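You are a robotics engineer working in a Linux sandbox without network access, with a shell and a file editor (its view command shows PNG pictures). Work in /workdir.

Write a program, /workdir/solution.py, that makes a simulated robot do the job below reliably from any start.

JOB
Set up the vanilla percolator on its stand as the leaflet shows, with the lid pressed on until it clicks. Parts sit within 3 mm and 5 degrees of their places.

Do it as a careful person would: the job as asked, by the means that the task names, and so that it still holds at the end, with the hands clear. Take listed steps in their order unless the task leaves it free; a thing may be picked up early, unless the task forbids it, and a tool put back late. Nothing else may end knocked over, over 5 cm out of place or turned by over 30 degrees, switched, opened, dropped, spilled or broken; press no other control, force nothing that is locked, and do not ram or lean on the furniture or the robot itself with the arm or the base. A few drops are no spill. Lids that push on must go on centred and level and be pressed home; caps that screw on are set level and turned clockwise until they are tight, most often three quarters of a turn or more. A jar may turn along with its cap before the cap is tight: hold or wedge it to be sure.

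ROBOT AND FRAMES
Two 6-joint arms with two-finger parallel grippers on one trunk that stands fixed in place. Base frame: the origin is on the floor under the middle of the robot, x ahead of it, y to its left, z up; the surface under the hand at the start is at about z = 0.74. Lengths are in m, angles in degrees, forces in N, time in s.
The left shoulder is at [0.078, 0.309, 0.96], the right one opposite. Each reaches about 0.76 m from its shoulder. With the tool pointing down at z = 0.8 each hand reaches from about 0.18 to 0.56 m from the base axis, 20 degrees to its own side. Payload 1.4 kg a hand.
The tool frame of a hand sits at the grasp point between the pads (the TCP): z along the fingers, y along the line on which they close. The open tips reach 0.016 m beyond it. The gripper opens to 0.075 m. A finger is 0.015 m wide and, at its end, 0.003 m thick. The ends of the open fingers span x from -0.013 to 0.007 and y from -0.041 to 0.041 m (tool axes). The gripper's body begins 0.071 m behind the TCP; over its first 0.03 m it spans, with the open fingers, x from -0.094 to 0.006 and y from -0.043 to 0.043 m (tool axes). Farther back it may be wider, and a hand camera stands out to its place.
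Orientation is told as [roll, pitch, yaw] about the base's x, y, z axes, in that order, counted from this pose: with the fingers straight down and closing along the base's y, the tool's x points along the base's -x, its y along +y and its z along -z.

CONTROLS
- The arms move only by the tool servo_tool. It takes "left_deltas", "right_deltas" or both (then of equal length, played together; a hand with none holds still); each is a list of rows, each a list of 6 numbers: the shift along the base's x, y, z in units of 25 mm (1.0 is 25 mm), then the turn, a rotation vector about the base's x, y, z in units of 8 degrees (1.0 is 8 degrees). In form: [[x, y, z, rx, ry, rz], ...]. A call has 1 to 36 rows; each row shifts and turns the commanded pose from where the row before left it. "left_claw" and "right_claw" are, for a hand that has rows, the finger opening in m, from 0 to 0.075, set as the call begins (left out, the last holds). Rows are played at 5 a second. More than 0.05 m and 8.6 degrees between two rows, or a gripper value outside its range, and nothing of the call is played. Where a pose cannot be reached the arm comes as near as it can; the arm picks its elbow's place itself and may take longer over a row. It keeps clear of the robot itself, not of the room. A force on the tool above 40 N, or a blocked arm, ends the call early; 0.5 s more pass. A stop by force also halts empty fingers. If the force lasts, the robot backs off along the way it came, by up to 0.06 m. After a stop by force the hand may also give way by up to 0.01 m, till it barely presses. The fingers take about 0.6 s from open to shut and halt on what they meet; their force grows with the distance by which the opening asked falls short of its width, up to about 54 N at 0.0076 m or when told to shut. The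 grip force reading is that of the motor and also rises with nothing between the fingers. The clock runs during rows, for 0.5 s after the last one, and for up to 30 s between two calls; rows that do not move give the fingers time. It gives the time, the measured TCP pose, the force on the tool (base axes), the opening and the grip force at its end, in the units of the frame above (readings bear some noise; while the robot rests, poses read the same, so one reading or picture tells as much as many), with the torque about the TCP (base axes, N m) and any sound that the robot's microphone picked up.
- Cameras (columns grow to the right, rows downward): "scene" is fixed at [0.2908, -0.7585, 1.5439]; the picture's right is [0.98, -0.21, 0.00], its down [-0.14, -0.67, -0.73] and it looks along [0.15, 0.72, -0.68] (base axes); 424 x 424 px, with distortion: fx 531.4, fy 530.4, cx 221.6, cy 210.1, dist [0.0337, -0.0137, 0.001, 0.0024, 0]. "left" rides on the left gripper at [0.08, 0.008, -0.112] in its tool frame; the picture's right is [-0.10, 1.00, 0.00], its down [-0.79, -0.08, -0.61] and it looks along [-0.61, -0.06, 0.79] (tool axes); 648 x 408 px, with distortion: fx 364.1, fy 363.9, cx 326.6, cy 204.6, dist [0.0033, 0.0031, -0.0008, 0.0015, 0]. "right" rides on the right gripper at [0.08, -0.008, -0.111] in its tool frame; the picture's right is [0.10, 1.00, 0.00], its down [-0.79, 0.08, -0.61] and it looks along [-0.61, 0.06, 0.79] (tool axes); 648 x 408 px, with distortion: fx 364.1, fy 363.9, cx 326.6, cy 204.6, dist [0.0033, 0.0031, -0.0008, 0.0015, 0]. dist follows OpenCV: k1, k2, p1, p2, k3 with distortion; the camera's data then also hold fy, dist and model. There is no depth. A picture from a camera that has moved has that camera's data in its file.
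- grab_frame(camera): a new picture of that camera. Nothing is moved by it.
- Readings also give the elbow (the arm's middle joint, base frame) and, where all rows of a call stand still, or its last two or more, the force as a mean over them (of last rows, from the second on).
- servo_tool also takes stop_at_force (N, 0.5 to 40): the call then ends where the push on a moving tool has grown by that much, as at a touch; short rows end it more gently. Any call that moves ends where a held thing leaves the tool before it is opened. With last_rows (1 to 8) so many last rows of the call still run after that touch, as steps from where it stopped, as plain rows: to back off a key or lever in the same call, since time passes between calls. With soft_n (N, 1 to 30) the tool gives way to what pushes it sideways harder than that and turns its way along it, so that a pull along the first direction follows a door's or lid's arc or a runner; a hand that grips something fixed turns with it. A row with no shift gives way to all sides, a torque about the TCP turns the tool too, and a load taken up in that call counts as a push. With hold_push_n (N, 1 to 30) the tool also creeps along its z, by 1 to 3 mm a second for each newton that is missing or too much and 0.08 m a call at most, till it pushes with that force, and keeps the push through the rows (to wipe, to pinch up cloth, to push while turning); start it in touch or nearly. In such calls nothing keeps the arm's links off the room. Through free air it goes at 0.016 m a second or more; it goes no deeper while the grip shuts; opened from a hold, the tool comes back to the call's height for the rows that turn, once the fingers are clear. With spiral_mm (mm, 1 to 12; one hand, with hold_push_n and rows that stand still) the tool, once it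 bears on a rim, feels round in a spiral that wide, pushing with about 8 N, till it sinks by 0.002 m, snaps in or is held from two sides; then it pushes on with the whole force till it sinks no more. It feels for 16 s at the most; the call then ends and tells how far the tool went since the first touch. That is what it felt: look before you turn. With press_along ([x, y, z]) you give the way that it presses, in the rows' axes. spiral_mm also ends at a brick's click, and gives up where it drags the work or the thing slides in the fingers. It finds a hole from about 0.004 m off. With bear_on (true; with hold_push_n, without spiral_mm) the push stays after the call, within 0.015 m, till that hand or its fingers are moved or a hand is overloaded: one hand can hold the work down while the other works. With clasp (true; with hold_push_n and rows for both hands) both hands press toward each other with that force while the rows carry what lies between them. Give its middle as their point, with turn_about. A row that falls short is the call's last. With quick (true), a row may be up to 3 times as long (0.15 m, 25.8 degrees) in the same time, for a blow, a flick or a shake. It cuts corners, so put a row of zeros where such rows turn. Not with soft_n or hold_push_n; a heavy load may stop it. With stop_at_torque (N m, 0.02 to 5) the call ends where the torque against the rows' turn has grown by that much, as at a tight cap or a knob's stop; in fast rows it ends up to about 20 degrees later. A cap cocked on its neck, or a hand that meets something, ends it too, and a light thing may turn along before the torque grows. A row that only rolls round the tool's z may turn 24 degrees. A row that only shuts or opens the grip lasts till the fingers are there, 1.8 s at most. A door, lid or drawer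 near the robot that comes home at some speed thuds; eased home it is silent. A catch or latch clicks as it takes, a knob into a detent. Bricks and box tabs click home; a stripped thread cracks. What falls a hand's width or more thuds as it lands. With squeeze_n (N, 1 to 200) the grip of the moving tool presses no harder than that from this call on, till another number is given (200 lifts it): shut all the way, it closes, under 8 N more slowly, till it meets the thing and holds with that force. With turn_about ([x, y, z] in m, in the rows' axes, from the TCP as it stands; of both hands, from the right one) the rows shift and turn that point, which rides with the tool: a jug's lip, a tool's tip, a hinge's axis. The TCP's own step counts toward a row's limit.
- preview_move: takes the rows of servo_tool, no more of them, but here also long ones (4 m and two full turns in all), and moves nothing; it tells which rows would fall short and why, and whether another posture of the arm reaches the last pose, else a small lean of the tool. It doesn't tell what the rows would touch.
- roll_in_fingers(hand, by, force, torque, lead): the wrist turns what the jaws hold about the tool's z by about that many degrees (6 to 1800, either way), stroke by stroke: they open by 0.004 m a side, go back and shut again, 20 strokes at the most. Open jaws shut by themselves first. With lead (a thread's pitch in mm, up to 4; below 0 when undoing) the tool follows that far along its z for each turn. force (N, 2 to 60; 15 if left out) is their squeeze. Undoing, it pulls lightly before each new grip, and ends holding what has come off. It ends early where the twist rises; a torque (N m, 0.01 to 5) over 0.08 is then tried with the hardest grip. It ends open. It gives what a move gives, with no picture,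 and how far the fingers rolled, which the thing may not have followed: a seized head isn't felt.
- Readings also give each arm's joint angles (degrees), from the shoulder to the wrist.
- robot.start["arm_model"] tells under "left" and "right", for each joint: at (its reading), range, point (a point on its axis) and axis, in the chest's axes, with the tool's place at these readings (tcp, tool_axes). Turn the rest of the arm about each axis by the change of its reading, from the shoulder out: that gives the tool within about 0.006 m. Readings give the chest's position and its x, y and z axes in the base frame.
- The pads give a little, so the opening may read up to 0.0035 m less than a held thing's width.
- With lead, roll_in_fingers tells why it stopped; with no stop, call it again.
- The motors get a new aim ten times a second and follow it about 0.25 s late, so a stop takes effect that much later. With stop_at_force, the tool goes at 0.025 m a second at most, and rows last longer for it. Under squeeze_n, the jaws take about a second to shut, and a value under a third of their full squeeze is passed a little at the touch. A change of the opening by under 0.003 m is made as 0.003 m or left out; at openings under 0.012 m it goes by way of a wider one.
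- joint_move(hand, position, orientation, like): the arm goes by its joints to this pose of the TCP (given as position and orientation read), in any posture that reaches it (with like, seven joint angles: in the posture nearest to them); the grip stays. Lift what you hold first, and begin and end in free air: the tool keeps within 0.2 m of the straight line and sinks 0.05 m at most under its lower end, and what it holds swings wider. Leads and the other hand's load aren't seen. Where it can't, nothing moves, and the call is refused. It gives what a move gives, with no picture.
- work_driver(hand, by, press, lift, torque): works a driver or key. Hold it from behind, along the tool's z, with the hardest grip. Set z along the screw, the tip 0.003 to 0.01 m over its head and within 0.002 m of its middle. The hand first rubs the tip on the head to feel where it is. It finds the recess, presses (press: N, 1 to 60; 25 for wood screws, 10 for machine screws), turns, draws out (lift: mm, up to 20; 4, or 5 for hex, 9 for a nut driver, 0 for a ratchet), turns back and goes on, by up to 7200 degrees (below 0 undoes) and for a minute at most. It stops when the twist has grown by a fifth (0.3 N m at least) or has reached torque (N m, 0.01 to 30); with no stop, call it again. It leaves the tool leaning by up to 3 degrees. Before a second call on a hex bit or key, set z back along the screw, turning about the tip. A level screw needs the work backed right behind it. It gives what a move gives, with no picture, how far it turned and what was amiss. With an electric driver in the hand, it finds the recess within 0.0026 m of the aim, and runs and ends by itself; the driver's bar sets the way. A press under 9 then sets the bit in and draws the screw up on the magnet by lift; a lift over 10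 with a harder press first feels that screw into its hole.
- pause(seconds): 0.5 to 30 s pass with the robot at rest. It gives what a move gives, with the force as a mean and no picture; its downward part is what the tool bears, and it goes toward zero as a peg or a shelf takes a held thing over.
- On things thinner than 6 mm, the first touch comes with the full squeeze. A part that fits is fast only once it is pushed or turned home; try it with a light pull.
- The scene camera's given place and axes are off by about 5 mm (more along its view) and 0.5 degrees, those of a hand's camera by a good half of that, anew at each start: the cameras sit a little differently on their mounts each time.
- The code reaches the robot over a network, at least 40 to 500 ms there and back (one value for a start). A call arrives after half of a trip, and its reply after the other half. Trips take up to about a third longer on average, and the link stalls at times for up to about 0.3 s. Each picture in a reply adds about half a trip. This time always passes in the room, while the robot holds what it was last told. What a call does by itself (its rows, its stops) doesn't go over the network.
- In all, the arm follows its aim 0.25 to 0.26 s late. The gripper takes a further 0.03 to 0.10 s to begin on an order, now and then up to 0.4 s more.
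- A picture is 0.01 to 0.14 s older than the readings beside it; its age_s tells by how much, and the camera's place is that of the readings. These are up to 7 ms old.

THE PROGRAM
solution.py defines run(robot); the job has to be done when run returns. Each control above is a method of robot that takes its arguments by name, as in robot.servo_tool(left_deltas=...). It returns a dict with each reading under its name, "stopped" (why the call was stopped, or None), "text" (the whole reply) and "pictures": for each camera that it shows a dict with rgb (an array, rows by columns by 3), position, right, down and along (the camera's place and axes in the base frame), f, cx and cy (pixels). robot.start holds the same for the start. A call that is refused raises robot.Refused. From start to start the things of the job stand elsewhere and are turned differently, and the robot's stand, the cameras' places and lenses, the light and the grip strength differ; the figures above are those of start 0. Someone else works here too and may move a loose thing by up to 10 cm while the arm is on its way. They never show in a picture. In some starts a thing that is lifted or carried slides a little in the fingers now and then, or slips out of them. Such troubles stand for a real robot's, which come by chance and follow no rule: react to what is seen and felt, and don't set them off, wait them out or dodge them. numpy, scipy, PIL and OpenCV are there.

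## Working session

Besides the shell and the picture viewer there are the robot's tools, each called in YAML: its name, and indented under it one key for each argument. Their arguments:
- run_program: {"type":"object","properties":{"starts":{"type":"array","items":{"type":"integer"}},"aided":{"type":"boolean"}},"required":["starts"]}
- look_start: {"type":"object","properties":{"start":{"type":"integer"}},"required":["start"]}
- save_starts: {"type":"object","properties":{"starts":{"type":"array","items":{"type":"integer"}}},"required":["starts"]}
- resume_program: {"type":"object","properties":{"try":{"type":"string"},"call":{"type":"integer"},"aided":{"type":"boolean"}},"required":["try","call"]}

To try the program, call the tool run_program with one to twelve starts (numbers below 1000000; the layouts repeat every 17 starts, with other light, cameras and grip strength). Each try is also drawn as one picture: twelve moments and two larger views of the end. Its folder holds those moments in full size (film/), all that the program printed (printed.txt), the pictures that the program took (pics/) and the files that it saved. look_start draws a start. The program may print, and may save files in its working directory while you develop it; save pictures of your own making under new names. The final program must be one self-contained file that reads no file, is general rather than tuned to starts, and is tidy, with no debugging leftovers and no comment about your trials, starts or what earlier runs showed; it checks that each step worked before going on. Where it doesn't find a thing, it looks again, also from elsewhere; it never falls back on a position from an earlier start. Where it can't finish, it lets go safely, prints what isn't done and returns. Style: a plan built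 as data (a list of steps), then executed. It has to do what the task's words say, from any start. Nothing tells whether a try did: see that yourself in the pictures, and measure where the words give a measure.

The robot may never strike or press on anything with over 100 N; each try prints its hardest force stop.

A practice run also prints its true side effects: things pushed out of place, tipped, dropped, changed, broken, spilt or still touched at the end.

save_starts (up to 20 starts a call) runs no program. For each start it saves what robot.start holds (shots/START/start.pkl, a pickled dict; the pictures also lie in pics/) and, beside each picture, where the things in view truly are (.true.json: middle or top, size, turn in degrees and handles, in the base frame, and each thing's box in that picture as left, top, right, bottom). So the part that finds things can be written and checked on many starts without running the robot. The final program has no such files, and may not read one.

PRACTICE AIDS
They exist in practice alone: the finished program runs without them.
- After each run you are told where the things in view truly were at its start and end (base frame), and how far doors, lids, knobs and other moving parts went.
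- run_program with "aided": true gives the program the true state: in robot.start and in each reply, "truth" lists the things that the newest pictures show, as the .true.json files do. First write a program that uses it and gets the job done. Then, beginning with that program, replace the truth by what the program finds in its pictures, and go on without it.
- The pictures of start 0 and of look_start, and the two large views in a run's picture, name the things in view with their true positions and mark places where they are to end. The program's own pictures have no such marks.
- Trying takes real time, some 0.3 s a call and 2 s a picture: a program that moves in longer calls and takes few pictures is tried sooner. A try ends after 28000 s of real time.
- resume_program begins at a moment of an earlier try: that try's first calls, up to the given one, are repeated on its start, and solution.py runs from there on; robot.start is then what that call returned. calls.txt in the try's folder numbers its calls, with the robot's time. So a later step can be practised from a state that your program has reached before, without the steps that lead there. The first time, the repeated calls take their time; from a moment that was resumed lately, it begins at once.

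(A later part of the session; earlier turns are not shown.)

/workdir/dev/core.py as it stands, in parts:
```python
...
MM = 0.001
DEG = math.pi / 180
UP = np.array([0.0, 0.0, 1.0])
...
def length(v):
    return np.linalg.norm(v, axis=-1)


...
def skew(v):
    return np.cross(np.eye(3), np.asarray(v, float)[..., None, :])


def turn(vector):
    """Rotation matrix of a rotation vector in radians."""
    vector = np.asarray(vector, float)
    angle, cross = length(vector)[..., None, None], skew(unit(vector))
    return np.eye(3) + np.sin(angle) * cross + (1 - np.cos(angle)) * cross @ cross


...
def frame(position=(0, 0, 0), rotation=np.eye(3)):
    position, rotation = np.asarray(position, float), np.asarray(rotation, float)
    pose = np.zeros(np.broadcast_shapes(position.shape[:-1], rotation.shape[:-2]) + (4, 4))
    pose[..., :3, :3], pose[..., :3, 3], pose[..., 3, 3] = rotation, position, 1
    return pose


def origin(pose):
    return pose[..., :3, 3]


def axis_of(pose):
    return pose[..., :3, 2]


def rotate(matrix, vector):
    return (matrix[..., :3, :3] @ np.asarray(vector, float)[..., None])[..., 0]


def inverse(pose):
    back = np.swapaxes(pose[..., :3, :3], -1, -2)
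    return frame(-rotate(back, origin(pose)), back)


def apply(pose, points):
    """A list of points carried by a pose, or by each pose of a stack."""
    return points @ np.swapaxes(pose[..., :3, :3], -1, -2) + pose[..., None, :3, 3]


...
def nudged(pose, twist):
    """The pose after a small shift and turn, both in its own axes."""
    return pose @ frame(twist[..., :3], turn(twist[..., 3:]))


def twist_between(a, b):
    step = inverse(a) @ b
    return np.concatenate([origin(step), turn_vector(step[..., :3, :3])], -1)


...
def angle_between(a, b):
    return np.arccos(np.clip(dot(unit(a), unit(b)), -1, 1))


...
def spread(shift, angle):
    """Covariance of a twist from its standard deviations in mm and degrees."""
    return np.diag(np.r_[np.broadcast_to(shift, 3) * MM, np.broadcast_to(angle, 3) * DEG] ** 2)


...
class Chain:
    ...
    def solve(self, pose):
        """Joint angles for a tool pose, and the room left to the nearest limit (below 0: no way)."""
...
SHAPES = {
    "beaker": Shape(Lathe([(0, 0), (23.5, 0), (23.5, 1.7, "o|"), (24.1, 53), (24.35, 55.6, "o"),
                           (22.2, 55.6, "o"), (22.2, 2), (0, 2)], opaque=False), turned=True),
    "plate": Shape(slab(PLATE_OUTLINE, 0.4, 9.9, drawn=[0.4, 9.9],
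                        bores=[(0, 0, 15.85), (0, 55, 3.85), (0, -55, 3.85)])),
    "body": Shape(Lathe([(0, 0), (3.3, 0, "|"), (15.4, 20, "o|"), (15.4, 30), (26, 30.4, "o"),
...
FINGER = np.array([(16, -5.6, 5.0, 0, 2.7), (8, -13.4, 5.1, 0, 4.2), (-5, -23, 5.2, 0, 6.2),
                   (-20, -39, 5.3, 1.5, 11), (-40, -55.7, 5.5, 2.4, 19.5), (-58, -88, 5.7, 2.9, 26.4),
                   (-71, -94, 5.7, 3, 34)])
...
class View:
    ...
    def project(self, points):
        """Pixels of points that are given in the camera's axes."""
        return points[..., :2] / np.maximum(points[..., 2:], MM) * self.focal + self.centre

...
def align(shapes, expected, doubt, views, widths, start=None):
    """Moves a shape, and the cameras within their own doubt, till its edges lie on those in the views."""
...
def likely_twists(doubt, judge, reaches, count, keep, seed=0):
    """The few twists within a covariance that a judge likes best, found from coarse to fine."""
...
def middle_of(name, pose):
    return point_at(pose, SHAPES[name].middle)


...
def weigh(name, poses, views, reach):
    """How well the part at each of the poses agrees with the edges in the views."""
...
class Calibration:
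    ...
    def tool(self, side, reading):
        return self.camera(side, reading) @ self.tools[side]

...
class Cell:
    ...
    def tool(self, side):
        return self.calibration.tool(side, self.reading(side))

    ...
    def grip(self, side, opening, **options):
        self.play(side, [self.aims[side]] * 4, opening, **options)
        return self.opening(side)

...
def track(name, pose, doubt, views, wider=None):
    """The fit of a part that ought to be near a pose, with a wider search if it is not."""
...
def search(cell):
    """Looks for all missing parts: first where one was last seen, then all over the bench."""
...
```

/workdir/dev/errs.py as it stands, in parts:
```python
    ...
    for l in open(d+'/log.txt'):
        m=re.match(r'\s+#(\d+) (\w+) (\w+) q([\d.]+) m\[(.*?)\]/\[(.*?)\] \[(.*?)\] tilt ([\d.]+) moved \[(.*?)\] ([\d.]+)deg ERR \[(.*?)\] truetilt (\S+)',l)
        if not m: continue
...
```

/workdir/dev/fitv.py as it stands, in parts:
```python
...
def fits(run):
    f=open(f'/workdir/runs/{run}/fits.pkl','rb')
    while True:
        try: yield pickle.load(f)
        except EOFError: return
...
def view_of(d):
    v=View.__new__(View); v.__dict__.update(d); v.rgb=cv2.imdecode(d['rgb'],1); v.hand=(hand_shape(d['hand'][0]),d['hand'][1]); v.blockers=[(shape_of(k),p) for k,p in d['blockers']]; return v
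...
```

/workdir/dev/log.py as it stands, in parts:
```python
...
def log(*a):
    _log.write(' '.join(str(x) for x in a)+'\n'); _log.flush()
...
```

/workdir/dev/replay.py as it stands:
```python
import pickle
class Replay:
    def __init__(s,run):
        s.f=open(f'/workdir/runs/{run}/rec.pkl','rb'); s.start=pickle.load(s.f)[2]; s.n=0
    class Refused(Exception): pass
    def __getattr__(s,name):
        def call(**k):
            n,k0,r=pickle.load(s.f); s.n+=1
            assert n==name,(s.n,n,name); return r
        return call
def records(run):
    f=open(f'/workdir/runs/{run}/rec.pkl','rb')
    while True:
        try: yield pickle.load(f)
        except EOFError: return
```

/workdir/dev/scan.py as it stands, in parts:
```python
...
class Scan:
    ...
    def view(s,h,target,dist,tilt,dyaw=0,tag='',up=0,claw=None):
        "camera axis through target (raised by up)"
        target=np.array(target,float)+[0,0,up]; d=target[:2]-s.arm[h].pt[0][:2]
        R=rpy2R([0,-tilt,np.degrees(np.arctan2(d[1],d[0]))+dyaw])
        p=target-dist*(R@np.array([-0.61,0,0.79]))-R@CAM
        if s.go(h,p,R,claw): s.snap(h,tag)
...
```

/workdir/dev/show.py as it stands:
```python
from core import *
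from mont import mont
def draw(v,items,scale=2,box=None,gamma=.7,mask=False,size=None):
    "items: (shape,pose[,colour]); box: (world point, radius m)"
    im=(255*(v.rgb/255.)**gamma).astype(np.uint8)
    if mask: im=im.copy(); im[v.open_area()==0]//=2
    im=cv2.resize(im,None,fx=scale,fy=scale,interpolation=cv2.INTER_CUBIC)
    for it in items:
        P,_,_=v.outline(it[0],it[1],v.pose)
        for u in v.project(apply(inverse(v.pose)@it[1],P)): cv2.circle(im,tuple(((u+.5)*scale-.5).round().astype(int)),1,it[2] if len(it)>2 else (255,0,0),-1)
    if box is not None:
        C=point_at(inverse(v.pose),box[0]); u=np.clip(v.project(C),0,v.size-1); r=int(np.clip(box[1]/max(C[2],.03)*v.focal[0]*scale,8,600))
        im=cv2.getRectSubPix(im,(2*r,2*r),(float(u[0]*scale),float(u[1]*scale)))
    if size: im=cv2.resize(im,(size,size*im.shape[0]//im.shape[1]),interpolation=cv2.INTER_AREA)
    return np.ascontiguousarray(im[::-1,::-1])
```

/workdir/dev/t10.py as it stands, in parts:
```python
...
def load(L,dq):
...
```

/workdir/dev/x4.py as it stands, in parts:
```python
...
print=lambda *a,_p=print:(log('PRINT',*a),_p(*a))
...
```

```bash
cd /workdir; grep -E "^#(28[4-9]|29[01]|31[5-9]|32[0-7]|33[5-9]|34[0-9]|35[01]) " runs/020_start70/log.txt | sed 's/ \+/ /g; s/\[ /[/g' | cut -c1-120; ls runs/020_start70/film; cat dev/txt.py
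```

```text
#284 t496 r sink n5 basket [0.5 -2.4 113.2] tilt 0.3 lag [2.4 1.9 -3.5] F [0.0, -0.2, -1.3] w43.2 
#285 t497 r sink n4 basket [1.0 -1.5 111.9] tilt 1.4 lag [3.0 1.5 6.6] F [-3.3, 0.6, 1.6] w43.2 
#286 t498 r sink n3 basket [-0.0 0.7 113.1] tilt 3.0 lag [3.4 3.4 8.3] F [7.0, -1.2, 0.7] w43.2 
#287 t500 r sink n3 basket [-0.2 -1.2 112.5] tilt 3.4 lag [3.4 5.1 8.5] F [3.5, 1.2, 0.8] w43.2 
#288 t501 r sink n3 basket [-0.5 -3.0 112.6] tilt 3.7 lag [2.6 6.1 9.4] F [2.4, 2.5, 2.6] w43.2 
#289 t502 r sink n3 basket [-0.3 -2.7 112.4] tilt 3.5 lag [2.1 3.5 10.0] F [-1.9, 1.3, 1.5] w43.2 
#290 t504 r sink n3 basket [-0.7 -2.7 112.7] tilt 4.0 lag [4.2 4.5 11.0] F [2.4, 1.5, 2.3] w43.2 
#291 t505 r sink n3 basket [-0.2 -2.9 111.9] tilt 3.5 lag [0.8 5.0 11.0] F [-6.2, 2.1, 2.1] w43.2 
#315 t535 r settle n3 basket [-0.2 -3.5 150.8] tilt 0.2 lag [1.6 2.0 -10.8] F [-2.9, 0.9, -1.1] w43.2 
#316 t536 r sink n3 basket [0.7 -2.8 147.5] tilt 0.4 lag [2.4 2.8 -5.6] F [4.2, 0.1, 0.3] w43.2 
#317 t537 r sink n3 basket [-0.3 -3.5 144.6] tilt 0.2 lag [3.2 2.6 -7.7] F [-0.3, 0.6, -0.5] w43.2 
#318 t539 r sink n5 basket [-0.2 -3.8 134.0] tilt 0.6 lag [3.4 2.1 -4.0] F [0.8, 1.3, 1.7] w43.2 
#319 t540 r sink n3 basket [-1.1 -3.1 131.9] tilt 0.5 lag [3.7 1.8 -5.4] F [-0.1, -0.8, -0.1] w43.2 
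#320 t542 r sink n6 basket [-1.0 -3.3 115.6] tilt 0.7 lag [3.8 1.7 -5.1] F [0.1, 0.3, 1.1] w43.2 
#321 t544 r sink n6 basket [-0.3 -1.9 110.9] tilt 1.9 lag [4.4 1.4 5.6] F [-0.7, -0.5, 1.4] w43.2 
#322 t545 r sink n3 basket [-0.3 -1.9 110.6] tilt 2.5 lag [5.6 2.4 6.0] F [-6.1, 0.9, 2.5] w43.2 
#323 t546 r sink n3 basket [-0.5 -1.4 111.2] tilt 2.8 lag [7.0 3.6 7.4] F [1.4, 0.3, 2.3] w43.2 
#324 t548 r sink n3 basket [-1.1 -2.2 111.4] tilt 3.8 lag [6.3 5.6 8.3] F [1.8, 1.5, 1.9] w43.2 
#325 t549 r sink n3 basket [-1.0 -2.1 111.4] tilt 3.7 lag [6.0 4.5 9.1] F [0.6, 2.0, 2.2] w43.2 
#326 t550 r sink n3 basket [-1.9 -4.4 112.7] tilt 4.4 lag [7.8 4.6 11.1] F [4.4, 2.0, 2.5] w43.2 
#327 t551 r sink n3 basket [-1.3 -4.1 111.9] tilt 3.8 lag [4.3 4.3 11.2] F [-2.4, 1.3, 1.6] w43.2 
#335 t587 r hover n3 basket [-58.6 -159.9 8.4] tilt 0.8 lag [2.4 1.9 -4.7] F [-0.8, -3.6, 2.6] w43.2 
#336 t588 r sink n3 basket [-58.2 -160.4 8.4] tilt 0.8 lag [2.9 1.3 -0.7] F [-2.5, -1.5, 3.9] w43.2 
#337 t590 r sink n3 basket [-59.2 -159.1 8.2] tilt 0.9 lag [4.2 2.2 0.0] F [-1.6, -3.5, 3.6] w43.2 
#338 t591 r sink n3 basket [-59.3 -159.3 8.3] tilt 0.8 lag [5.2 2.6 0.9] F [0.1, 0.4, 4.5] w43.2 
#339 t592 r sink n3 basket [-58.4 -160.8 8.6] tilt 1.2 lag [6.1 3.4 1.9] F [-0.5, 4.7, 3.0] w43.2 
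#340 t594 r sink n3 basket [-59.9 -159.1 8.5] tilt 1.3 lag [5.8 2.0 2.6] F [-2.1, -5.7, 5.3] w43.2 
#341 t595 r sink n3 basket [-59.9 -159.2 8.9] tilt 1.9 lag [8.1 4.3 3.7] F [0.0, 1.5, 3.1] w43.2 
#342 t596 r sink n3 basket [-58.2 -161.1 9.2] tilt 2.3 lag [5.6 4.8 4.8] F [-1.4, -0.2, 3.5] w43.2 
#343 t598 r back_out n5 basket [-63.3 -163.7 11.9] tilt 2.3 lag [3.1 1.9 -12.3] F [0.5, 1.4, -2.0] w43.2 
#345 t599 r hover n3 basket [-63.9 -162.8 8.0] tilt 0.9 lag [3.8 1.9 -5.3] F [-1.4, 0.8, 3.5] w43.2 
#346 t600 r settle n3 basket [-62.7 -161.7 8.7] tilt 0.9 lag [1.8 1.4 -4.6] F [-1.5, -1.6, 0.0] w43.2 
#347 t602 r settle n3 basket [-60.9 -161.3 7.2] tilt 0.7 lag [1.9 0.7 -6.1] F [-2.1, -0.2, -0.3] w43.2 
#348 t603 r settle n3 basket [-58.8 -158.4 7.6] tilt 0.7 lag [3.4 1.7 -5.6] F [0.4, -0.7, -1.1] w43.2 
#349 t604 r settle n3 basket [-59.5 -158.5 6.4] tilt 0.6 lag [3.7 2.4 -6.8] F [-0.7, -0.8, -0.1] w43.2 
#350 t605 r settle n3 basket [-59.1 -159.0 6.6] tilt 0.8 lag [4.1 2.5 -9.2] F [0.3, 1.8, -1.6] w43.2 
#351 t606 r sink n3 basket [-58.9 -159.0 6.3] tilt 0.6 lag [4.3 2.7 -5.5] F [-1.1, -0.2, 1.6] w43.2 
00_0s.png
01_30s.png
02_84s.png
03_112s.png
04_144s.png
05_205s.png
06_255s.png
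07_363s.png
08_449s.png
09_557s.png
10_781s.png
11_838s.png
import sys; sys.path.insert(0,'/workdir/dev')
from replay import *
R=list(records(sys.argv[1]))
for n in map(int,sys.argv[2:]):
    name,k,r=R[n]; print(n,name,{a:(len(b) if 'deltas' in a else b) for a,b in k.items()})
    side='left' if 'left_deltas' in k else 'right'
    print('\n'.join(l for l in r['text'].splitlines() if l.startswith(side+'_joint') or not l.startswith(('left_','right_','time','chest'))))
```

```bash
cd /workdir/dev; export OMP_NUM_THREADS=1 OPENBLAS_NUM_THREADS=1; cat > t27.py <<'E'
from fitv import *
ims=[]
for n,who,name,pose,cams,views in fits(sys.argv[1]):
    if n==int(sys.argv[2]) and who=='sight_load':
        vs=[view_of(d) for d in views]; tool=cams[0]@views[0]['hand'][1]; w=views[0]['hand'][0]*MM
        print(origin(inverse(pose)@tool)*1e3, origin(views[0]['hand'][1])*1e3,origin(inverse(views[0]['hand'][1]))*1e3)
        for v,cam in zip(vs,cams):
            v.pose=cam; im=draw(v,[(SHAPES[name],pose)],scale=3)
            z, front, back, inner, outer = FINGER.T
            for s in (1,-1):
                for x,y in ((back,outer),(front,inner),(back,inner)):
                    P=np.c_[x,s*(w/MM/2+y),z]*MM; px=v.project(apply(inverse(cam)@tool,P))*3+1
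                    cv2.polylines(im,[px.astype(np.int32)],False,(0,255,255),1)
            c=(v.project(apply(inverse(cam)@tool,np.zeros((1,3))))[0]*3).astype(int); ims.append(im[max(0,c[1]-330):max(0,c[1]-330)+620,c[0]-330:c[0]+330])
cv2.imwrite('/tmp/fit.png',np.hstack(ims)[...,::-1])
E
python3 t27.py 020_start70 214
```

```text
[-8.47240739  0.07812883 60.93977439] [  2.41812882  -5.12880967 129.70597653] [  74.97671627   -9.83257678 -105.53485128]
```

View /tmp/fit.png

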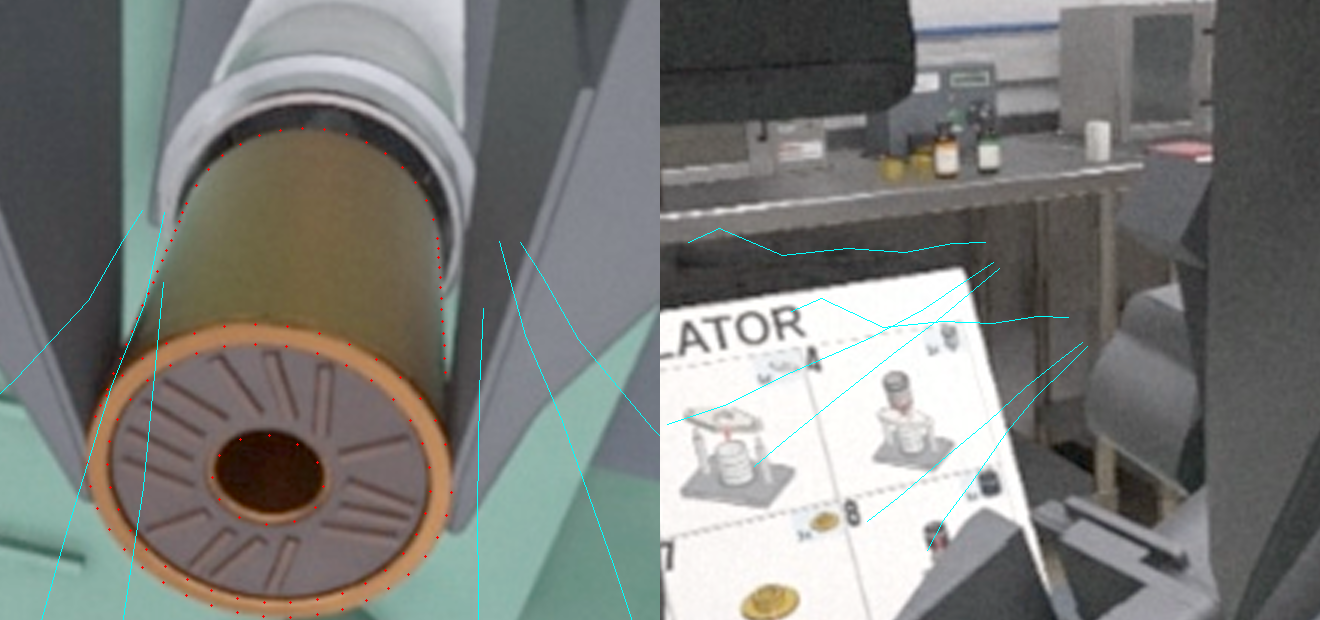

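```bash
cd /workdir; for s in 69 71; do awk '/===== hang the body/{f=1} /===== lower the sieve/{f=0} f' runs/020_start$s/log.txt | sed 's/truetilt/tt/; s/ \+/ /g; s/\[ /[/g; s/moved/mv/' | grep -v "sink\|settle\|hover\| views" | cut -c1-140 | head -34; echo; done; awk '/===== check the/{f=1} f' runs/020_start77/log.txt | sed 's/truetilt/tt/; s/ \+/ /g; s/\[ /[/g; s/moved/mv/' | cut -c1-170;  awk '/===== check the/{f=1} f' runs/016_start56/log.txt | sed 's/truetilt/tt/; s/ \+/ /g; s/\[ /[/g; s/moved/mv/' | cut -c1-170
```

```text
===== hang the body in the plate
move body left a45 cost 1.3
-- take
#115 t218 r travel n15 [-210.1 -237.4 211.6] lag [-0.3 1.3 -0.4] F [-0.3, -0.6, 0.2] w75.0 
#117 t227 l travel n38 [-85.1 322.3 130.3] lag [0.8 -0.4 -2.1] F [0.5, -0.1, -0.7] w75.0 
 #118 sight_rest body q0.57 m[120]/[199] [-102.7 321.6 16.4] tilt 85.5 mv [-0.2 0.8 -0.5] 1.3deg ERR [0.0 0.6 0.9] tt 86
#119 t231 l travel n14 [-84.8 429.9 61.5] lag [0.2 0.7 -0.4] F [-1.7, -1.7, -0.4] w75.0 
 #120 sight_rest body q0.68 m[166]/[232] [-101.7 322.2 17.5] tilt 87.7 mv [0.9 0.6 1.1] 2.3deg ERR [0.3 1.4 0.3] tt 86
#121 t233 l take n7 [-88.1 412.9 38.2] lag [0.9 3.3 1.2] F [-0.3, 1.2, 0.2] w75.0 
 #123 sight_rest body q0.62 m[151]/[235] [-101.8 321.9 16.6] tilt 86.3 mv [-0.3 -0.4 -0.4] 0.7deg ERR [0.4 1.0 0.5] tt 86
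#124 t236 l take n3 [-90.5 400.8 27.0] lag [0.7 2.7 1.7] F [-0.6, -0.2, 0.4] w75.0 
#125 t238 l grip n4 [-91.0 400.6 25.5] lag [0.1 2.5 0.2] F [1.0, -0.2, 0.7] w56.8 
#126 t241 l take n10 body [-102.2 322.2 45.8] tilt 87.2 lag [0.0 2.8 -8.0] F [0.8, 0.4, -1.3] w56.6 
 #127 sight_load body q0.72 m[161]/[213] [-104.2 325.0 24.7] tilt 72.3 mv [-2.0 2.8 -21.1] 14.9deg ERR [1.0 1.1 0.3] tt 72
-- set_down
#129 t253 l travel n50 body [-55.0 247.8 49.2] tilt 0.8 lag [-3.7 2.5 -4.7] F [-1.9, 1.3, -2.3] w56.6 
#131 t259 r travel n22 [-142.4 98.1 118.2] lag [1.5 -0.8 2.1] F [-0.3, -0.1, 0.8] w75.0 
 #133 sight_load body q0.76 m[170 125]/[213 167] [-50.3 246.4 50.6] tilt 0.5 mv [1.3 -0.3 1.4] 0.1deg ERR [0.1 0.3 -0.8] tt 0
 #139 sight_load body q0.73 m[167 132]/[213 184] [-49.9 245.3 16.1] tilt 0.2 mv [0.3 0.0 0.5] 0.1deg ERR [0.2 0.2 -0.3] tt 0
#142 t270 l grip n4 [-55.9 246.1 82.1] lag [-2.8 2.3 -1.6] F [0.0, 1.2, 0.6] w70.7 
#143 t273 l run n10 [-71.9 251.8 124.7] lag [2.2 0.6 -1.9] F [2.5, -0.1, -0.7] w70.7 
 #145 sight_rest body q0.78 m[167 172]/[206 221] [-50.6 244.9 1.8] tilt 0.3 mv [-0.4 -0.1 0.1] 0.1deg ERR [0.5 0.8 -0.6] tt 0
TROUBLE the body needs a new grip
PRINT Trying to hang the body in the plate: the body needs a new grip.
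===== hang the body in the plate
move body right a38 cost 0.2
-- take
#146 t277 l travel n15 [-208.6 423.1 211.4] lag [1.8 1.4 -0.5] F [1.0, -0.3, 0.5] w70.7 
#147 t280 r travel n10 [-107.6 194.1 143.3] lag [1.0 -0.1 2.2] F [-1.2, -2.8, -0.5] w75.0 
 #148 sight_rest body q0.69 m[155]/[213] [-50.9 244.8 2.0] tilt 0.3 mv [-0.2 -0.1 0.2] 0.3deg ERR [0.3 0.9 -0.4] tt 0
#149 t282 r travel n7 [-71.9 221.7 89.3] lag [-1.1 1.3 -4.3] F [2.1, 2.3, -0.7] w75.0 
 #151 sight_rest body q0.75 m[169]/[215] [-51.6 243.0 2.6] tilt 1.4 mv [-0.7 -1.7 0.6] 1.2deg ERR [0.0 -0.0 0.2] tt 0
#152 t285 r take n7 [-57.3 233.8 75.8] lag [0.6 -0.3 2.8] F [2.8, 5.0, -0.5] w75.0 
 #154 sight_rest body q0.74 m[165]/[214] [-51.8 243.2 2.5] tilt 1.5 mv [-0.9 -1.2 0.1] 1.4deg ERR [-0.1 0.2 0.1] tt 0

===== hang the body in the plate
move body left a52 cost 1.7
-- take
#90 t173 r travel n14 [-209.6 -188.4 210.4] lag [1.3 -0.1 -1.6] F [-1.0, 1.1, -0.2] w75.0 
#91 t182 l travel n36 [-14.6 358.6 128.8] lag [0.2 -3.7 1.1] F [0.1, -0.2, 0.5] w75.0 
 #92 sight_rest body q0.58 m[119]/[194] [9.0 362.2 15.6] tilt 84.9 mv [0.6 1.3 -0.9] 1.3deg ERR [-0.2 1.7 0.6] tt 86
#93 t186 l travel n17 [-37.6 453.2 68.2] lag [1.3 -0.3 2.3] F [1.2, -0.8, 0.3] w75.0 
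 #94 sight_rest body q0.68 m[167]/[235] [8.3 362.1 17.5] tilt 87.5 mv [-0.7 -0.1 1.9] 2.7deg ERR [-0.4 2.0 0.4] tt 86
#95 t188 l take n7 [-28.9 440.7 39.3] lag [-1.0 1.0 1.1] F [-1.5, -0.7, 0.5] w75.0 
 #96 sight_rest body q0.67 m[167]/[239] [8.1 361.0 17.4] tilt 87.5 mv [-0.4 -1.0 0.1] 0.2deg ERR [-0.4 1.0 0.3] tt 86
#97 t189 l take n3 [-23.5 433.0 30.2] lag [0.3 -0.3 2.2] F [-3.4, -0.8, 1.3] w75.0 
#99 t192 l grip n4 [-22.9 434.0 28.0] lag [1.2 0.4 2.2] F [1.1, -0.3, 1.1] w57.4 
#100 t195 l take n10 body [2.8 362.3 44.0] tilt 86.0 lag [-5.3 0.0 -8.1] F [-1.0, 0.7, -3.0] w57.2 
 #101 sight_load body q0.67 m[140]/[200] [1.8 378.7 -0.6] tilt 52.3 mv [-1.0 16.4 -44.6] 33.8deg ERR [-0.8 1.3 -0.3] tt 52
-- set_down
#103 t208 l travel n57 body [-53.5 248.0 51.4] tilt 0.7 lag [-2.6 2.4 -2.4] F [-1.5, 0.4, -2.7] w57.2 
#105 t214 r travel n19 [-143.1 108.5 121.2] lag [3.4 -0.1 3.6] F [0.8, -0.4, 1.3] w75.0 
 #107 sight_load body q0.66 m[142 112]/[204 167] [-48.3 248.7 48.9] tilt 1.2 mv [2.0 2.5 -0.6] 1.1deg ERR [-0.3 -0.2 -0.5] tt 0
 #114 sight_load body q0.70 m[148 134]/[200 193] [-51.1 244.2 15.1] tilt 0.8 mv [-1.3 -0.0 -0.4] 1.0deg ERR [0.5 0.3 -0.3] tt 1
#122 t230 l grip n4 [-57.1 248.3 88.6] lag [-2.1 0.7 -2.3] F [0.0, 0.9, 0.3] w71.3 
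#123 t233 l run n10 [-68.5 255.0 133.6] lag [-0.5 -1.5 -4.4] F [-0.1, -0.4, -0.1] w71.3 
 #125 sight_rest body q0.75 m[162 169]/[209 220] [-50.7 245.3 1.7] tilt 0.1 mv [-0.4 -0.1 0.0] 0.8deg ERR [0.3 0.2 -0.7] tt 0
TROUBLE the body needs a new grip
PRINT Trying to hang the body in the plate: the body needs a new grip.
===== hang the body in the plate
move body right a38 cost 0.2
-- take
#126 t237 l travel n16 [-211.0 470.0 212.6] lag [2.4 -1.8 0.6] F [1.3, -0.7, 0.7] w71.3 
#127 t240 r travel n12 [-116.3 186.7 188.2] lag [2.4 -1.2 1.9] F [-1.9, -2.3, -1.2] w75.0 
 #128 sight_rest body q0.69 m[153]/[211] [-51.3 245.4 2.5] tilt 0.4 mv [-0.6 0.1 0.8] 0.3deg ERR [-0.2 0.1 0.1] tt 0
#129 t243 r travel n9 [-74.1 222.8 91.8] lag [1.3 -1.9 -2.2] F [1.4, 1.3, -0.2] w75.0 
 #130 sight_rest body q0.72 m[162]/[215] [-52.0 244.2 2.2] tilt 1.6 mv [-0.7 -1.2 -0.3] 1.8deg ERR [-0.1 -0.1 -0.2] tt 0
#131 t245 r take n7 [-60.0 238.0 70.3] lag [0.5 0.9 1.8] F [0.0, 0.9, 1.4] w75.0 
 #132 sight_rest body q0.71 m[159]/[215] [-51.9 244.2 2.2] tilt 1.5 mv [-0.8 -1.1 0.1] 1.4deg ERR [-0.1 -0.0 -0.2] tt 0

===== check the percolator
#321 t580 r travel n19 [-211.4 -241.8 208.8] lag [1.1 0.8 -3.2] F [0.5, 0.3, 0.9] w27.6 
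#322 t584 l travel n19 [-112.4 88.7 220.0] lag [-0.2 2.3 -1.5] F [-1.8, 1.6, -0.1] w74.6 
#324 t589 l travel n19 [-210.4 416.7 209.4] lag [0.6 -0.6 -2.7] F [-0.1, -0.6, 0.2] w74.6 
#325 t592 r travel n13 [-126.2 -54.9 219.7] lag [0.6 -0.1 -2.1] F [0.7, -0.2, 0.8] w74.9 
 #326 sight_rest plate q0.80 m[98 102]/[119 121] [0.7 -0.4 86.1] tilt 1.4 mv [0.5 -0.0 0.0] 0.5deg ERR [-0.4 -0.4 0.2] tt 0
 #326 sight_rest body q0.63 m[64 62]/[101 90] [-0.7 -0.5 67.9] tilt 1.7 mv [1.0 1.2 0.6] 0.3deg ERR [0.5 0.2 1.5] tt 0
 #326 sight_rest lid q0.78 m[95 98]/[116 121] [0.8 0.2 146.3] tilt 0.9 mv [0.6 0.6 -1.0] 0.4deg ERR [0.3 0.1 0.9] tt 0
PRINT Giving up: the lid is out of its seat.
#327 t596 r travel n13 [-212.1 -240.7 207.1] lag [0.3 1.9 -4.9] F [0.8, 0.3, 0.0] w74.9 
PRINT LEFT ['check the percolator'] 698 46
===== check the percolator
#335 t648 l travel n9 [-123.4 63.2 220.5] lag [0.9 0.5 -1.5] F [1.6, -0.1, 0.9] w74.9 
#337 t653 l travel n17 [-247.5 315.5 211.8] lag [1.8 0.2 -0.3] F [0.6, -0.2, 1.0] w74.9 
#338 t657 r travel n18 [-124.1 -70.2 221.8] lag [1.0 -1.3 1.7] F [1.3, -0.8, 0.7] w74.9 
 #339 sight_rest plate q0.80 m[104 96]/[120 119] [0.6 0.3 86.2] tilt 1.3 mv [0.0 0.3 0.1] 0.6deg ERR [-0.5 0.3 0.3] tt 0
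 #339 sight_rest body q0.65 m[73 58]/[98 93] [0.1 1.1 68.1] tilt 1.4 mv [0.2 1.7 0.5] 1.4deg ERR [0.2 -0.3 1.7] tt 0
 #339 sight_rest lid q0.80 m[99 87]/[114 107] [1.3 1.0 146.3] tilt 0.9 mv [0.6 0.6 -1.2] 0.3deg ERR [-0.1 -0.2 1.0] tt 0
PRINT Giving up: the lid is out of its seat.
#340 t662 r travel n18 [-250.1 -344.4 213.8] lag [3.6 0.2 1.8] F [0.8, 0.3, 0.1] w74.9 
PRINT LEFT ['check the percolator'] 889 48
```

```bash
cd /workdir/dev; export OMP_NUM_THREADS=1 OPENBLAS_NUM_THREADS=1; cat replay.py; grep -h "slipped\|has been moved\|shifted\|missed" ../runs/016_*/log.txt ../runs/020_*/log.txt | grep PRINT | cut -c1-120; grep -h "sight_load" ../runs/016_*/log.txt ../runs/020_*/log.txt | python3 -c "
import sys,re,numpy as np
for l in sys.stdin:
    m=re.search(r'moved \[(.*?)\] ([\d.]+)deg',l); v=np.array(m[1].split(),float)
    if np.linalg.norm(v)>5 or float(m[2])>6: print(' '.join(l.split())[:170])"
```

```text
import pickle
class Replay:
    def __init__(s,run):
        s.f=open(f'/workdir/runs/{run}/rec.pkl','rb'); s.start=pickle.load(s.f)[2]; s.n=0
    class Refused(Exception): pass
    def __getattr__(s,name):
        def call(**k):
            n,k0,r=pickle.load(s.f); s.n+=1
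            assert n==name,(s.n,n,name); return r
        return call
def records(run):
    f=open(f'/workdir/runs/{run}/rec.pkl','rb')
    while True:
        try: yield pickle.load(f)
        except EOFError: return
PRINT Trying to hang the body in the plate: the body slipped out of the fingers.
PRINT Trying to slide the basket over the stem: the basket slipped out of the fingers.
PRINT Trying to put the spreader disc on the stem: the fingers missed the disc.
PRINT Trying to put the spreader disc on the stem: the disc has been moved.
PRINT Trying to put the spreader disc on the stem: the disc has been moved.
PRINT Trying to put the spreader disc on the stem: the disc has been moved.
PRINT Trying to put the spreader disc on the stem: the lid has been moved.
PRINT Trying to put the lid on: the lid has shifted.
PRINT Trying to put the lid on: the lid has been moved.
PRINT Trying to put the lid on: the lid has shifted.
PRINT Trying to put the lid on: the lid has been moved.
PRINT Trying to put the lid on: the lid has been moved.
PRINT Trying to put the lid on: the lid has been moved.
PRINT Trying to put the lid on: the lid has shifted.
PRINT Trying to stand the beaker in the ring: the beaker slipped out of the fingers.
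PRINT Trying to lower the sieve into the body: the sieve slipped out of the fingers.
#118 sight_load body q0.65 m[140]/[205] [-105.6 327.4 18.9] tilt 67.6 moved [ -3.7 5.7 -26.9] 19.9deg ERR [ 0.4 -0.1 -0.1] truetilt 67
#149 sight_load body q0.65 m[151]/[222] [-51.8 243.1 19.5] tilt 2.4 moved [3.5 5.2 0.1] 5.1deg ERR [-0.2 -0.2 0.1] truetilt 4
#43 sight_load beaker q0.47 m[78 47]/[142 114] [ 3.3 1.3 34.9] tilt 1.6 moved [ 2.0 1.1 -5.5] 1.7deg ERR [-0.4 0.1 -0.3] truetilt 1
#73 sight_load plate q0.79 m[125 118]/[151 145] [ -2.5 3.6 107.6] tilt 0.8 moved [-0.0 -0.4 -7.5] 1.8deg ERR [-0.5 -0.4 0.8] truetilt 1
#109 sight_load body q0.57 m[119]/[199] [ 3.1 379.7 -4.3] tilt 48.3 moved [ -0.9 20.0 -50.1] 37.8deg ERR [ 0.3 -1.0 0.4] truetilt 46
#127 sight_load body q0.60 m[141]/[223] [-65.3 308.3 4.4] tilt 4.3 moved [ 6.5 -2.0 -20.4] 5.2deg ERR [1.0 0.2 1.8] truetilt 5
#107 sight_load body q0.61 m[128]/[201] [-100.5 369.0 0.4] tilt 53.7 moved [-13.1 14.7 -46.3] 35.7deg ERR [-0.3 -0.8 -0.2] truetilt 52
#143 sight_load body q0.64 m[150]/[226] [-52.3 242.4 23.0] tilt 1.4 moved [5.1 3.2 0.9] 4.0deg ERR [-0.3 0.0 0.6] truetilt 3
#127 sight_load body q0.72 m[161]/[213] [-104.2 325.0 24.7] tilt 72.3 moved [ -2.0 2.8 -21.1] 14.9deg ERR [1.0 1.1 0.3] truetilt 72
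#158 sight_load body q0.68 m[160]/[223] [-51.0 244.3 21.5] tilt 3.5 moved [ 5.6 8.1 -0.6] 7.3deg ERR [-0.5 0.1 -0.0] truetilt 5
#101 sight_load body q0.67 m[140]/[200] [ 1.8 378.7 -0.6] tilt 52.3 moved [ -1.0 16.4 -44.6] 33.8deg ERR [-0.8 1.3 -0.3] truetilt 52
#138 sight_load body q0.65 m[153]/[226] [-51.5 242.7 21.3] tilt 2.8 moved [ 6.6 4.4 -0.5] 5.6deg ERR [-0.4 -0.3 -0.1] truetilt 4
#110 sight_load body q0.58 m[ 84 141]/[172 208] [ 6.1 4.2 115.3] tilt 6.2 moved [ 4.4 3.7 -0.3] 6.2deg ERR [ 0.2 -1.8 -0.4] truetilt 4
#40 sight_load disc q0.56 m[57]/[91] [-183.3 3.7 9.1] tilt 8.7 moved [-4.2 5.1 -0.2] 9.0deg ERR [-5.5 5.1 -3.0] truetilt 1
#74 sight_load plate q0.79 m[136 116]/[158 153] [ 0.6 -1.4 116.6] tilt 2.2 moved [ 0.4 -1.4 -5.2] 2.6deg ERR [-0.5 -0.2 0.8] truetilt 2
#161 sight_load sieve q0.56 m[27]/[38] [-264.6 317.6 30.2] tilt 99.3 moved [-9.8 1.9 -9.2] 3.3deg ERR [-4.5 3.9 -6.5] truetilt 103
#166 sight_load sieve q0.70 m[26 83]/[ 37 107] [ -4.8 7.9 182.8] tilt 4.5 moved [-6.0 6.6 8.1] 4.1deg ERR [ 0.1 -0.7 0.8] truetilt 4
#300 sight_load lid q0.76 m[94 56]/[113 74] [ 0.2 0.2 192.8] tilt 0.4 moved [-0.0 0.0 -7.9] 0.5deg ERR [-0.6 -0.9 0.4] truetilt 1
```

```bash
cd /workdir/dev; export OMP_NUM_THREADS=1 OPENBLAS_NUM_THREADS=1; cat > t28.py <<'E'
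"""in-hand tracking: from the logged (true) fits, start off by a slide and see what track() makes of it"""
from fitv import *
import core,re,glob
def load_doubts(grip):
    carry = np.kron(np.eye(2), grip[:3, :3].T); carry[:3, 3:] = -grip[:3, :3].T @ skew(origin(grip))
    return carry @ spread([2, 1, 2], [1.5, 4, 1.5]) @ carry.T, carry @ spread([7, 1.5, 7], [3, 25, 3]) @ carry.T
def candidates(name,pose,doubt,views,wider):
    fit = align(SHAPES[name], pose, doubt, views, [4, 4, 2.5, 2.5, 1.5, 1, 1]); out=[fit]
    def judge(twists, reach): return weigh(name, nudged(pose, twists), views, reach)
    for room in (9*doubt,wider):
        for twist in likely_twists(room, judge, (20, 12, 9, 6, 3), 600, 3):
            out.append(align(SHAPES[name], pose, room, views, [4, 2.5, 2.5, 1.5, 1, 1],(nudged(pose, twist), [view.pose for view in views])))
    return out
rng=np.random.default_rng(int(sys.argv[1])); res=[]
for run in sys.argv[2:]:
    errs={}
    for l in open(f'/workdir/runs/{run}/log.txt'):
        m=re.match(r'\s+#(\d+) sight_load .* tilt ([\d.]+) moved.*ERR \[(.*?)\] truetilt (\S+)',l)
        if m: errs[int(m[1])]=np.linalg.norm(np.array(m[3].split(),float))<2 and abs(float(m[2])-float(m[4]))<2
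    for n,who,name,pose,cams,views in fits(run):
        if who!='sight_load' or not errs.get(n): continue
        vs=[view_of(d) for d in views]; tool=cams[0]@views[0]['hand'][1]; grip=inverse(tool)@pose
        for v,d in zip(vs,views): v.blockers=[(s,p) for s,p in v.blockers]
        for slide in (0,1):
            off=np.r_[rng.normal(size=3)*[1,.4,1]*MM,rng.normal(size=3)*[.7,1.5,.7]*DEG]
            if slide: off+=np.r_[rotate(inverse(tool),UP)*rng.uniform(4,10)*MM*[1,0,1],0,rng.normal()*5*DEG,0]
            g=frame(off[:3],turn(off[3:]))@grip; d,w=load_doubts(g)
            c=candidates(name,tool@g,d,vs,w)
            res.append((run,n,name,len(vs),slide,[(f.quality,f.matched.sum(),f.shown.sum(),length(middle_of(name,f.pose)-middle_of(name,pose))*1e3,angle_between(axis_of(f.pose),axis_of(pose))/DEG,(lambda t:t@np.linalg.solve(d,t))(twist_between(tool@g,f.pose)),(lambda t:t@np.linalg.solve(w,t))(twist_between(tool@g,f.pose))) for f in c]))
pickle.dump(res,open('/tmp/t28_%s.pkl'%sys.argv[1],'wb')); print(len(res))
E
(time python3 t28.py 1 020_start69 020_start70 020_start71 020_start72 020_start73 020_start77 016_start52 016_start54 2>&1 | tail -3) 2>&1 | grep -v "^$\|user\|sys" &
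python3 t28.py 2 020_start78 020_start81 020_start82 016_start56 016_start58 016_start61 016_start64 2>&1 | tail -3; wait
```

```text
288
346
real	1m28.003s
```

```bash
cd /workdir/dev; cat > t29.py <<'E'
import pickle,numpy as np,collections
res=pickle.load(open('/tmp/t28_1.pkl','rb'))+pickle.load(open('/tmp/t28_2.pkl','rb'))
def old(c,gain=.05,th=(.55,.45)):
    f=c[0]; rest=c[1:]; h=(len(rest)+1)//2
    for grp,t in zip((rest[:h],rest[h:]),th):
        if f[0]<t:
            for r in grp:
                if r[0]>f[0]+gain and r[1]>.8*f[1]: f=r
    return f
def score(lam,cap,mu=0.0,th=1):
    def pick(c):
        if c[0][0]>th: return c[0]
        return max(c,key=lambda f:f[1]-mu*f[2]-lam*min(f[5],cap+f[6]))
    return pick
def qscore(lam,cap,th=1):
    def pick(c):
        if c[0][0]>th: return c[0]
        return max(c,key=lambda f:f[0]-lam*min(f[5],cap+f[6]))
    return pick
def ev(name,pick):
    bad=collections.defaultdict(list)
    for run,n,part,nv,slide,c in res:
        f=pick(c)
        if f[3]>2.5 or f[4]>4: bad[slide].append('%s%d%s'%(part[:3],nv,'?' if f[0]<.38 else ''))
    print(name,[ (len(bad[s]),dict(collections.Counter(bad[s]))) for s in (0,1)])
ev('first',lambda c:c[0]); ev('old',old); ev('old.12',lambda c:old(c,.12)); ev('old hi',lambda c:old(c,.05,(.7,.6)))
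for lam in (.003,.006,.012):
    for cap in (8,): ev('q %s %s'%(lam,cap),qscore(lam,cap)); ev('q %s %s .65'%(lam,cap),qscore(lam,cap,.65))
for lam in (.5,1):
    for mu in (.3,.5): ev('m %s %s'%(lam,mu),score(lam,8,mu))
E
python3 t29.py
```

```text
first [(2, {'dis2': 1, 'sie1': 1}), (300, {'dis1?': 15, 'bea2?': 15, 'pla1?': 12, 'pla2?': 20, 'bod1': 5, 'bod2': 11, 'bod2?': 23, 'bod1?': 8, 'sie1?': 1, 'sie2': 24, 'bas1': 13, 'bas2': 36, 'bas2?': 7, 'dis2?': 24, 'lid1?': 10, 'lid2': 6, 'lid2?': 18, 'bea1?': 8, 'sie1': 12, 'bas1?': 8, 'bea2': 6, 'pla1': 1, 'pla2': 5, 'dis2': 4, 'sie2?': 3, 'lid1': 3, 'bea1': 1, 'dis1': 1})]
old [(2, {'dis2': 1, 'sie1': 1}), (36, {'pla1?': 1, 'bea2': 4, 'bas1': 3, 'bea1': 4, 'pla1': 6, 'dis2': 2, 'sie1': 4, 'dis1': 4, 'pla2': 5, 'sie2': 2, 'dis1?': 1})]
old.12 [(2, {'dis2': 1, 'sie1': 1}), (36, {'pla1?': 2, 'bea2': 3, 'bas1': 4, 'bea1': 4, 'pla1': 4, 'dis2': 2, 'sie1': 4, 'dis1': 3, 'pla2': 6, 'sie2': 2, 'dis1?': 2})]
old hi [(1, {'dis2': 1}), (35, {'pla1?': 1, 'bea2': 4, 'bas1': 3, 'bea1': 4, 'pla1': 6, 'dis2': 2, 'sie1': 3, 'dis1': 4, 'pla2': 5, 'sie2': 2, 'dis1?': 1})]
q 0.003 8 [(1, {'dis2': 1}), (34, {'pla1?': 1, 'bea2': 4, 'bas1': 2, 'bea1': 3, 'pla1': 6, 'dis2': 2, 'sie1': 3, 'dis1': 5, 'lid2': 1, 'pla2': 5, 'sie2': 2})]
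q 0.003 8 .65 [(2, {'dis2': 1, 'sie1': 1}), (34, {'pla1?': 1, 'bea2': 4, 'bas1': 2, 'bea1': 3, 'pla1': 6, 'dis2': 2, 'sie1': 3, 'dis1': 5, 'lid2': 1, 'pla2': 5, 'sie2': 2})]
q 0.006 8 [(1, {'dis2': 1}), (31, {'pla1?': 1, 'bea2': 3, 'bas1': 2, 'bea1': 3, 'pla1': 5, 'dis2': 2, 'sie1': 3, 'dis1': 4, 'lid2': 1, 'pla2': 4, 'sie2': 2, 'dis1?': 1})]
q 0.006 8 .65 [(2, {'dis2': 1, 'sie1': 1}), (31, {'pla1?': 1, 'bea2': 3, 'bas1': 2, 'bea1': 3, 'pla1': 5, 'dis2': 2, 'sie1': 3, 'dis1': 4, 'lid2': 1, 'pla2': 4, 'sie2': 2, 'dis1?': 1})]
q 0.012 8 [(1, {'dis2': 1}), (33, {'pla1?': 1, 'bea2': 2, 'bas1': 2, 'bea1?': 1, 'pla1': 5, 'dis2': 2, 'sie1': 4, 'dis1': 4, 'bea1': 3, 'lid2': 1, 'pla2': 4, 'sie2': 2, 'dis1?': 1, 'bea2?': 1})]
q 0.012 8 .65 [(2, {'dis2': 1, 'sie1': 1}), (33, {'pla1?': 1, 'bea2': 2, 'bas1': 2, 'bea1?': 1, 'pla1': 5, 'dis2': 2, 'sie1': 4, 'dis1': 4, 'bea1': 3, 'lid2': 1, 'pla2': 4, 'sie2': 2, 'dis1?': 1, 'bea2?': 1})]
m 0.5 0.3 [(3, {'dis2': 1, 'sie1': 1, 'pla2': 1}), (35, {'pla1?': 1, 'bea2': 4, 'bas1': 2, 'bea1': 3, 'pla1': 6, 'dis2': 2, 'sie1': 3, 'dis1': 5, 'lid2': 1, 'pla2': 6, 'sie2': 2})]
m 0.5 0.5 [(2, {'dis2': 1, 'pla2': 1}), (34, {'pla1?': 1, 'bea2': 4, 'bas1': 2, 'bea1': 3, 'pla1': 6, 'dis2': 2, 'sie1': 3, 'dis1': 4, 'lid2': 1, 'pla2': 5, 'sie2': 2, 'dis1?': 1})]
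m 1 0.3 [(1, {'dis2': 1}), (33, {'pla1?': 1, 'bea2': 4, 'bas1': 2, 'bea1': 3, 'pla1': 5, 'dis2': 2, 'sie1': 3, 'dis1?': 2, 'lid2': 1, 'pla2': 5, 'dis1': 3, 'sie2': 2})]
m 1 0.5 [(1, {'dis2': 1}), (33, {'pla1?': 1, 'bea2': 4, 'bas1': 2, 'bea1': 4, 'pla1': 5, 'dis2': 2, 'sie1': 3, 'dis1?': 2, 'lid2': 1, 'pla2': 4, 'dis1': 3, 'sie2': 2})]
```

```bash
cd /workdir/dev; export OMP_NUM_THREADS=1 OPENBLAS_NUM_THREADS=1; cat > t30.py <<'E'
import sys; a=sys.argv; sys.argv=['x','0']; exec(open('t28.py').read().split("rng=")[0])
F={n:(pose,cams,views) for n,who,name,pose,cams,views in fits('020_start73')}
pose,cams,views=F[37]; rel=inverse(cams[0])@pose; grip=inverse(views[0]['hand'][1])@rel
pose,cams,views=F[40]; vs=[view_of(views[0])]; p=vs[0].pose@rel; d,w=load_doubts(grip)
c=candidates('disc',p,d,vs,w)
for f in c: print('%.2f %.0f/%d %.1fmm %.1fdeg'%(f.quality,f.matched.sum(),f.shown.sum(),length(origin(f.pose)-origin(p))*1e3,angle_between(axis_of(p),axis_of(f.pose))/DEG))
ims=[]
for f in (c[0],max(c,key=lambda f:f.quality)):
    im=draw(vs[0],[(SHAPES['disc'],f.pose)],scale=5); ims.append(im[1050:1450,1250:1950])
cv2.imwrite('/tmp/fit.png',np.hstack(ims)[...,::-1])
E
python3 t30.py
```

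```text
0.62 61/88 0.8mm 0.7deg
0.54 54/90 5.6mm 9.0deg
0.59 61/93 7.1mm 13.3deg
0.57 55/87 5.5mm 9.6deg
0.54 52/86 3.2mm 9.1deg
0.50 42/74 6.3mm 3.7deg
0.65 64/88 4.8mm 2.3deg
```

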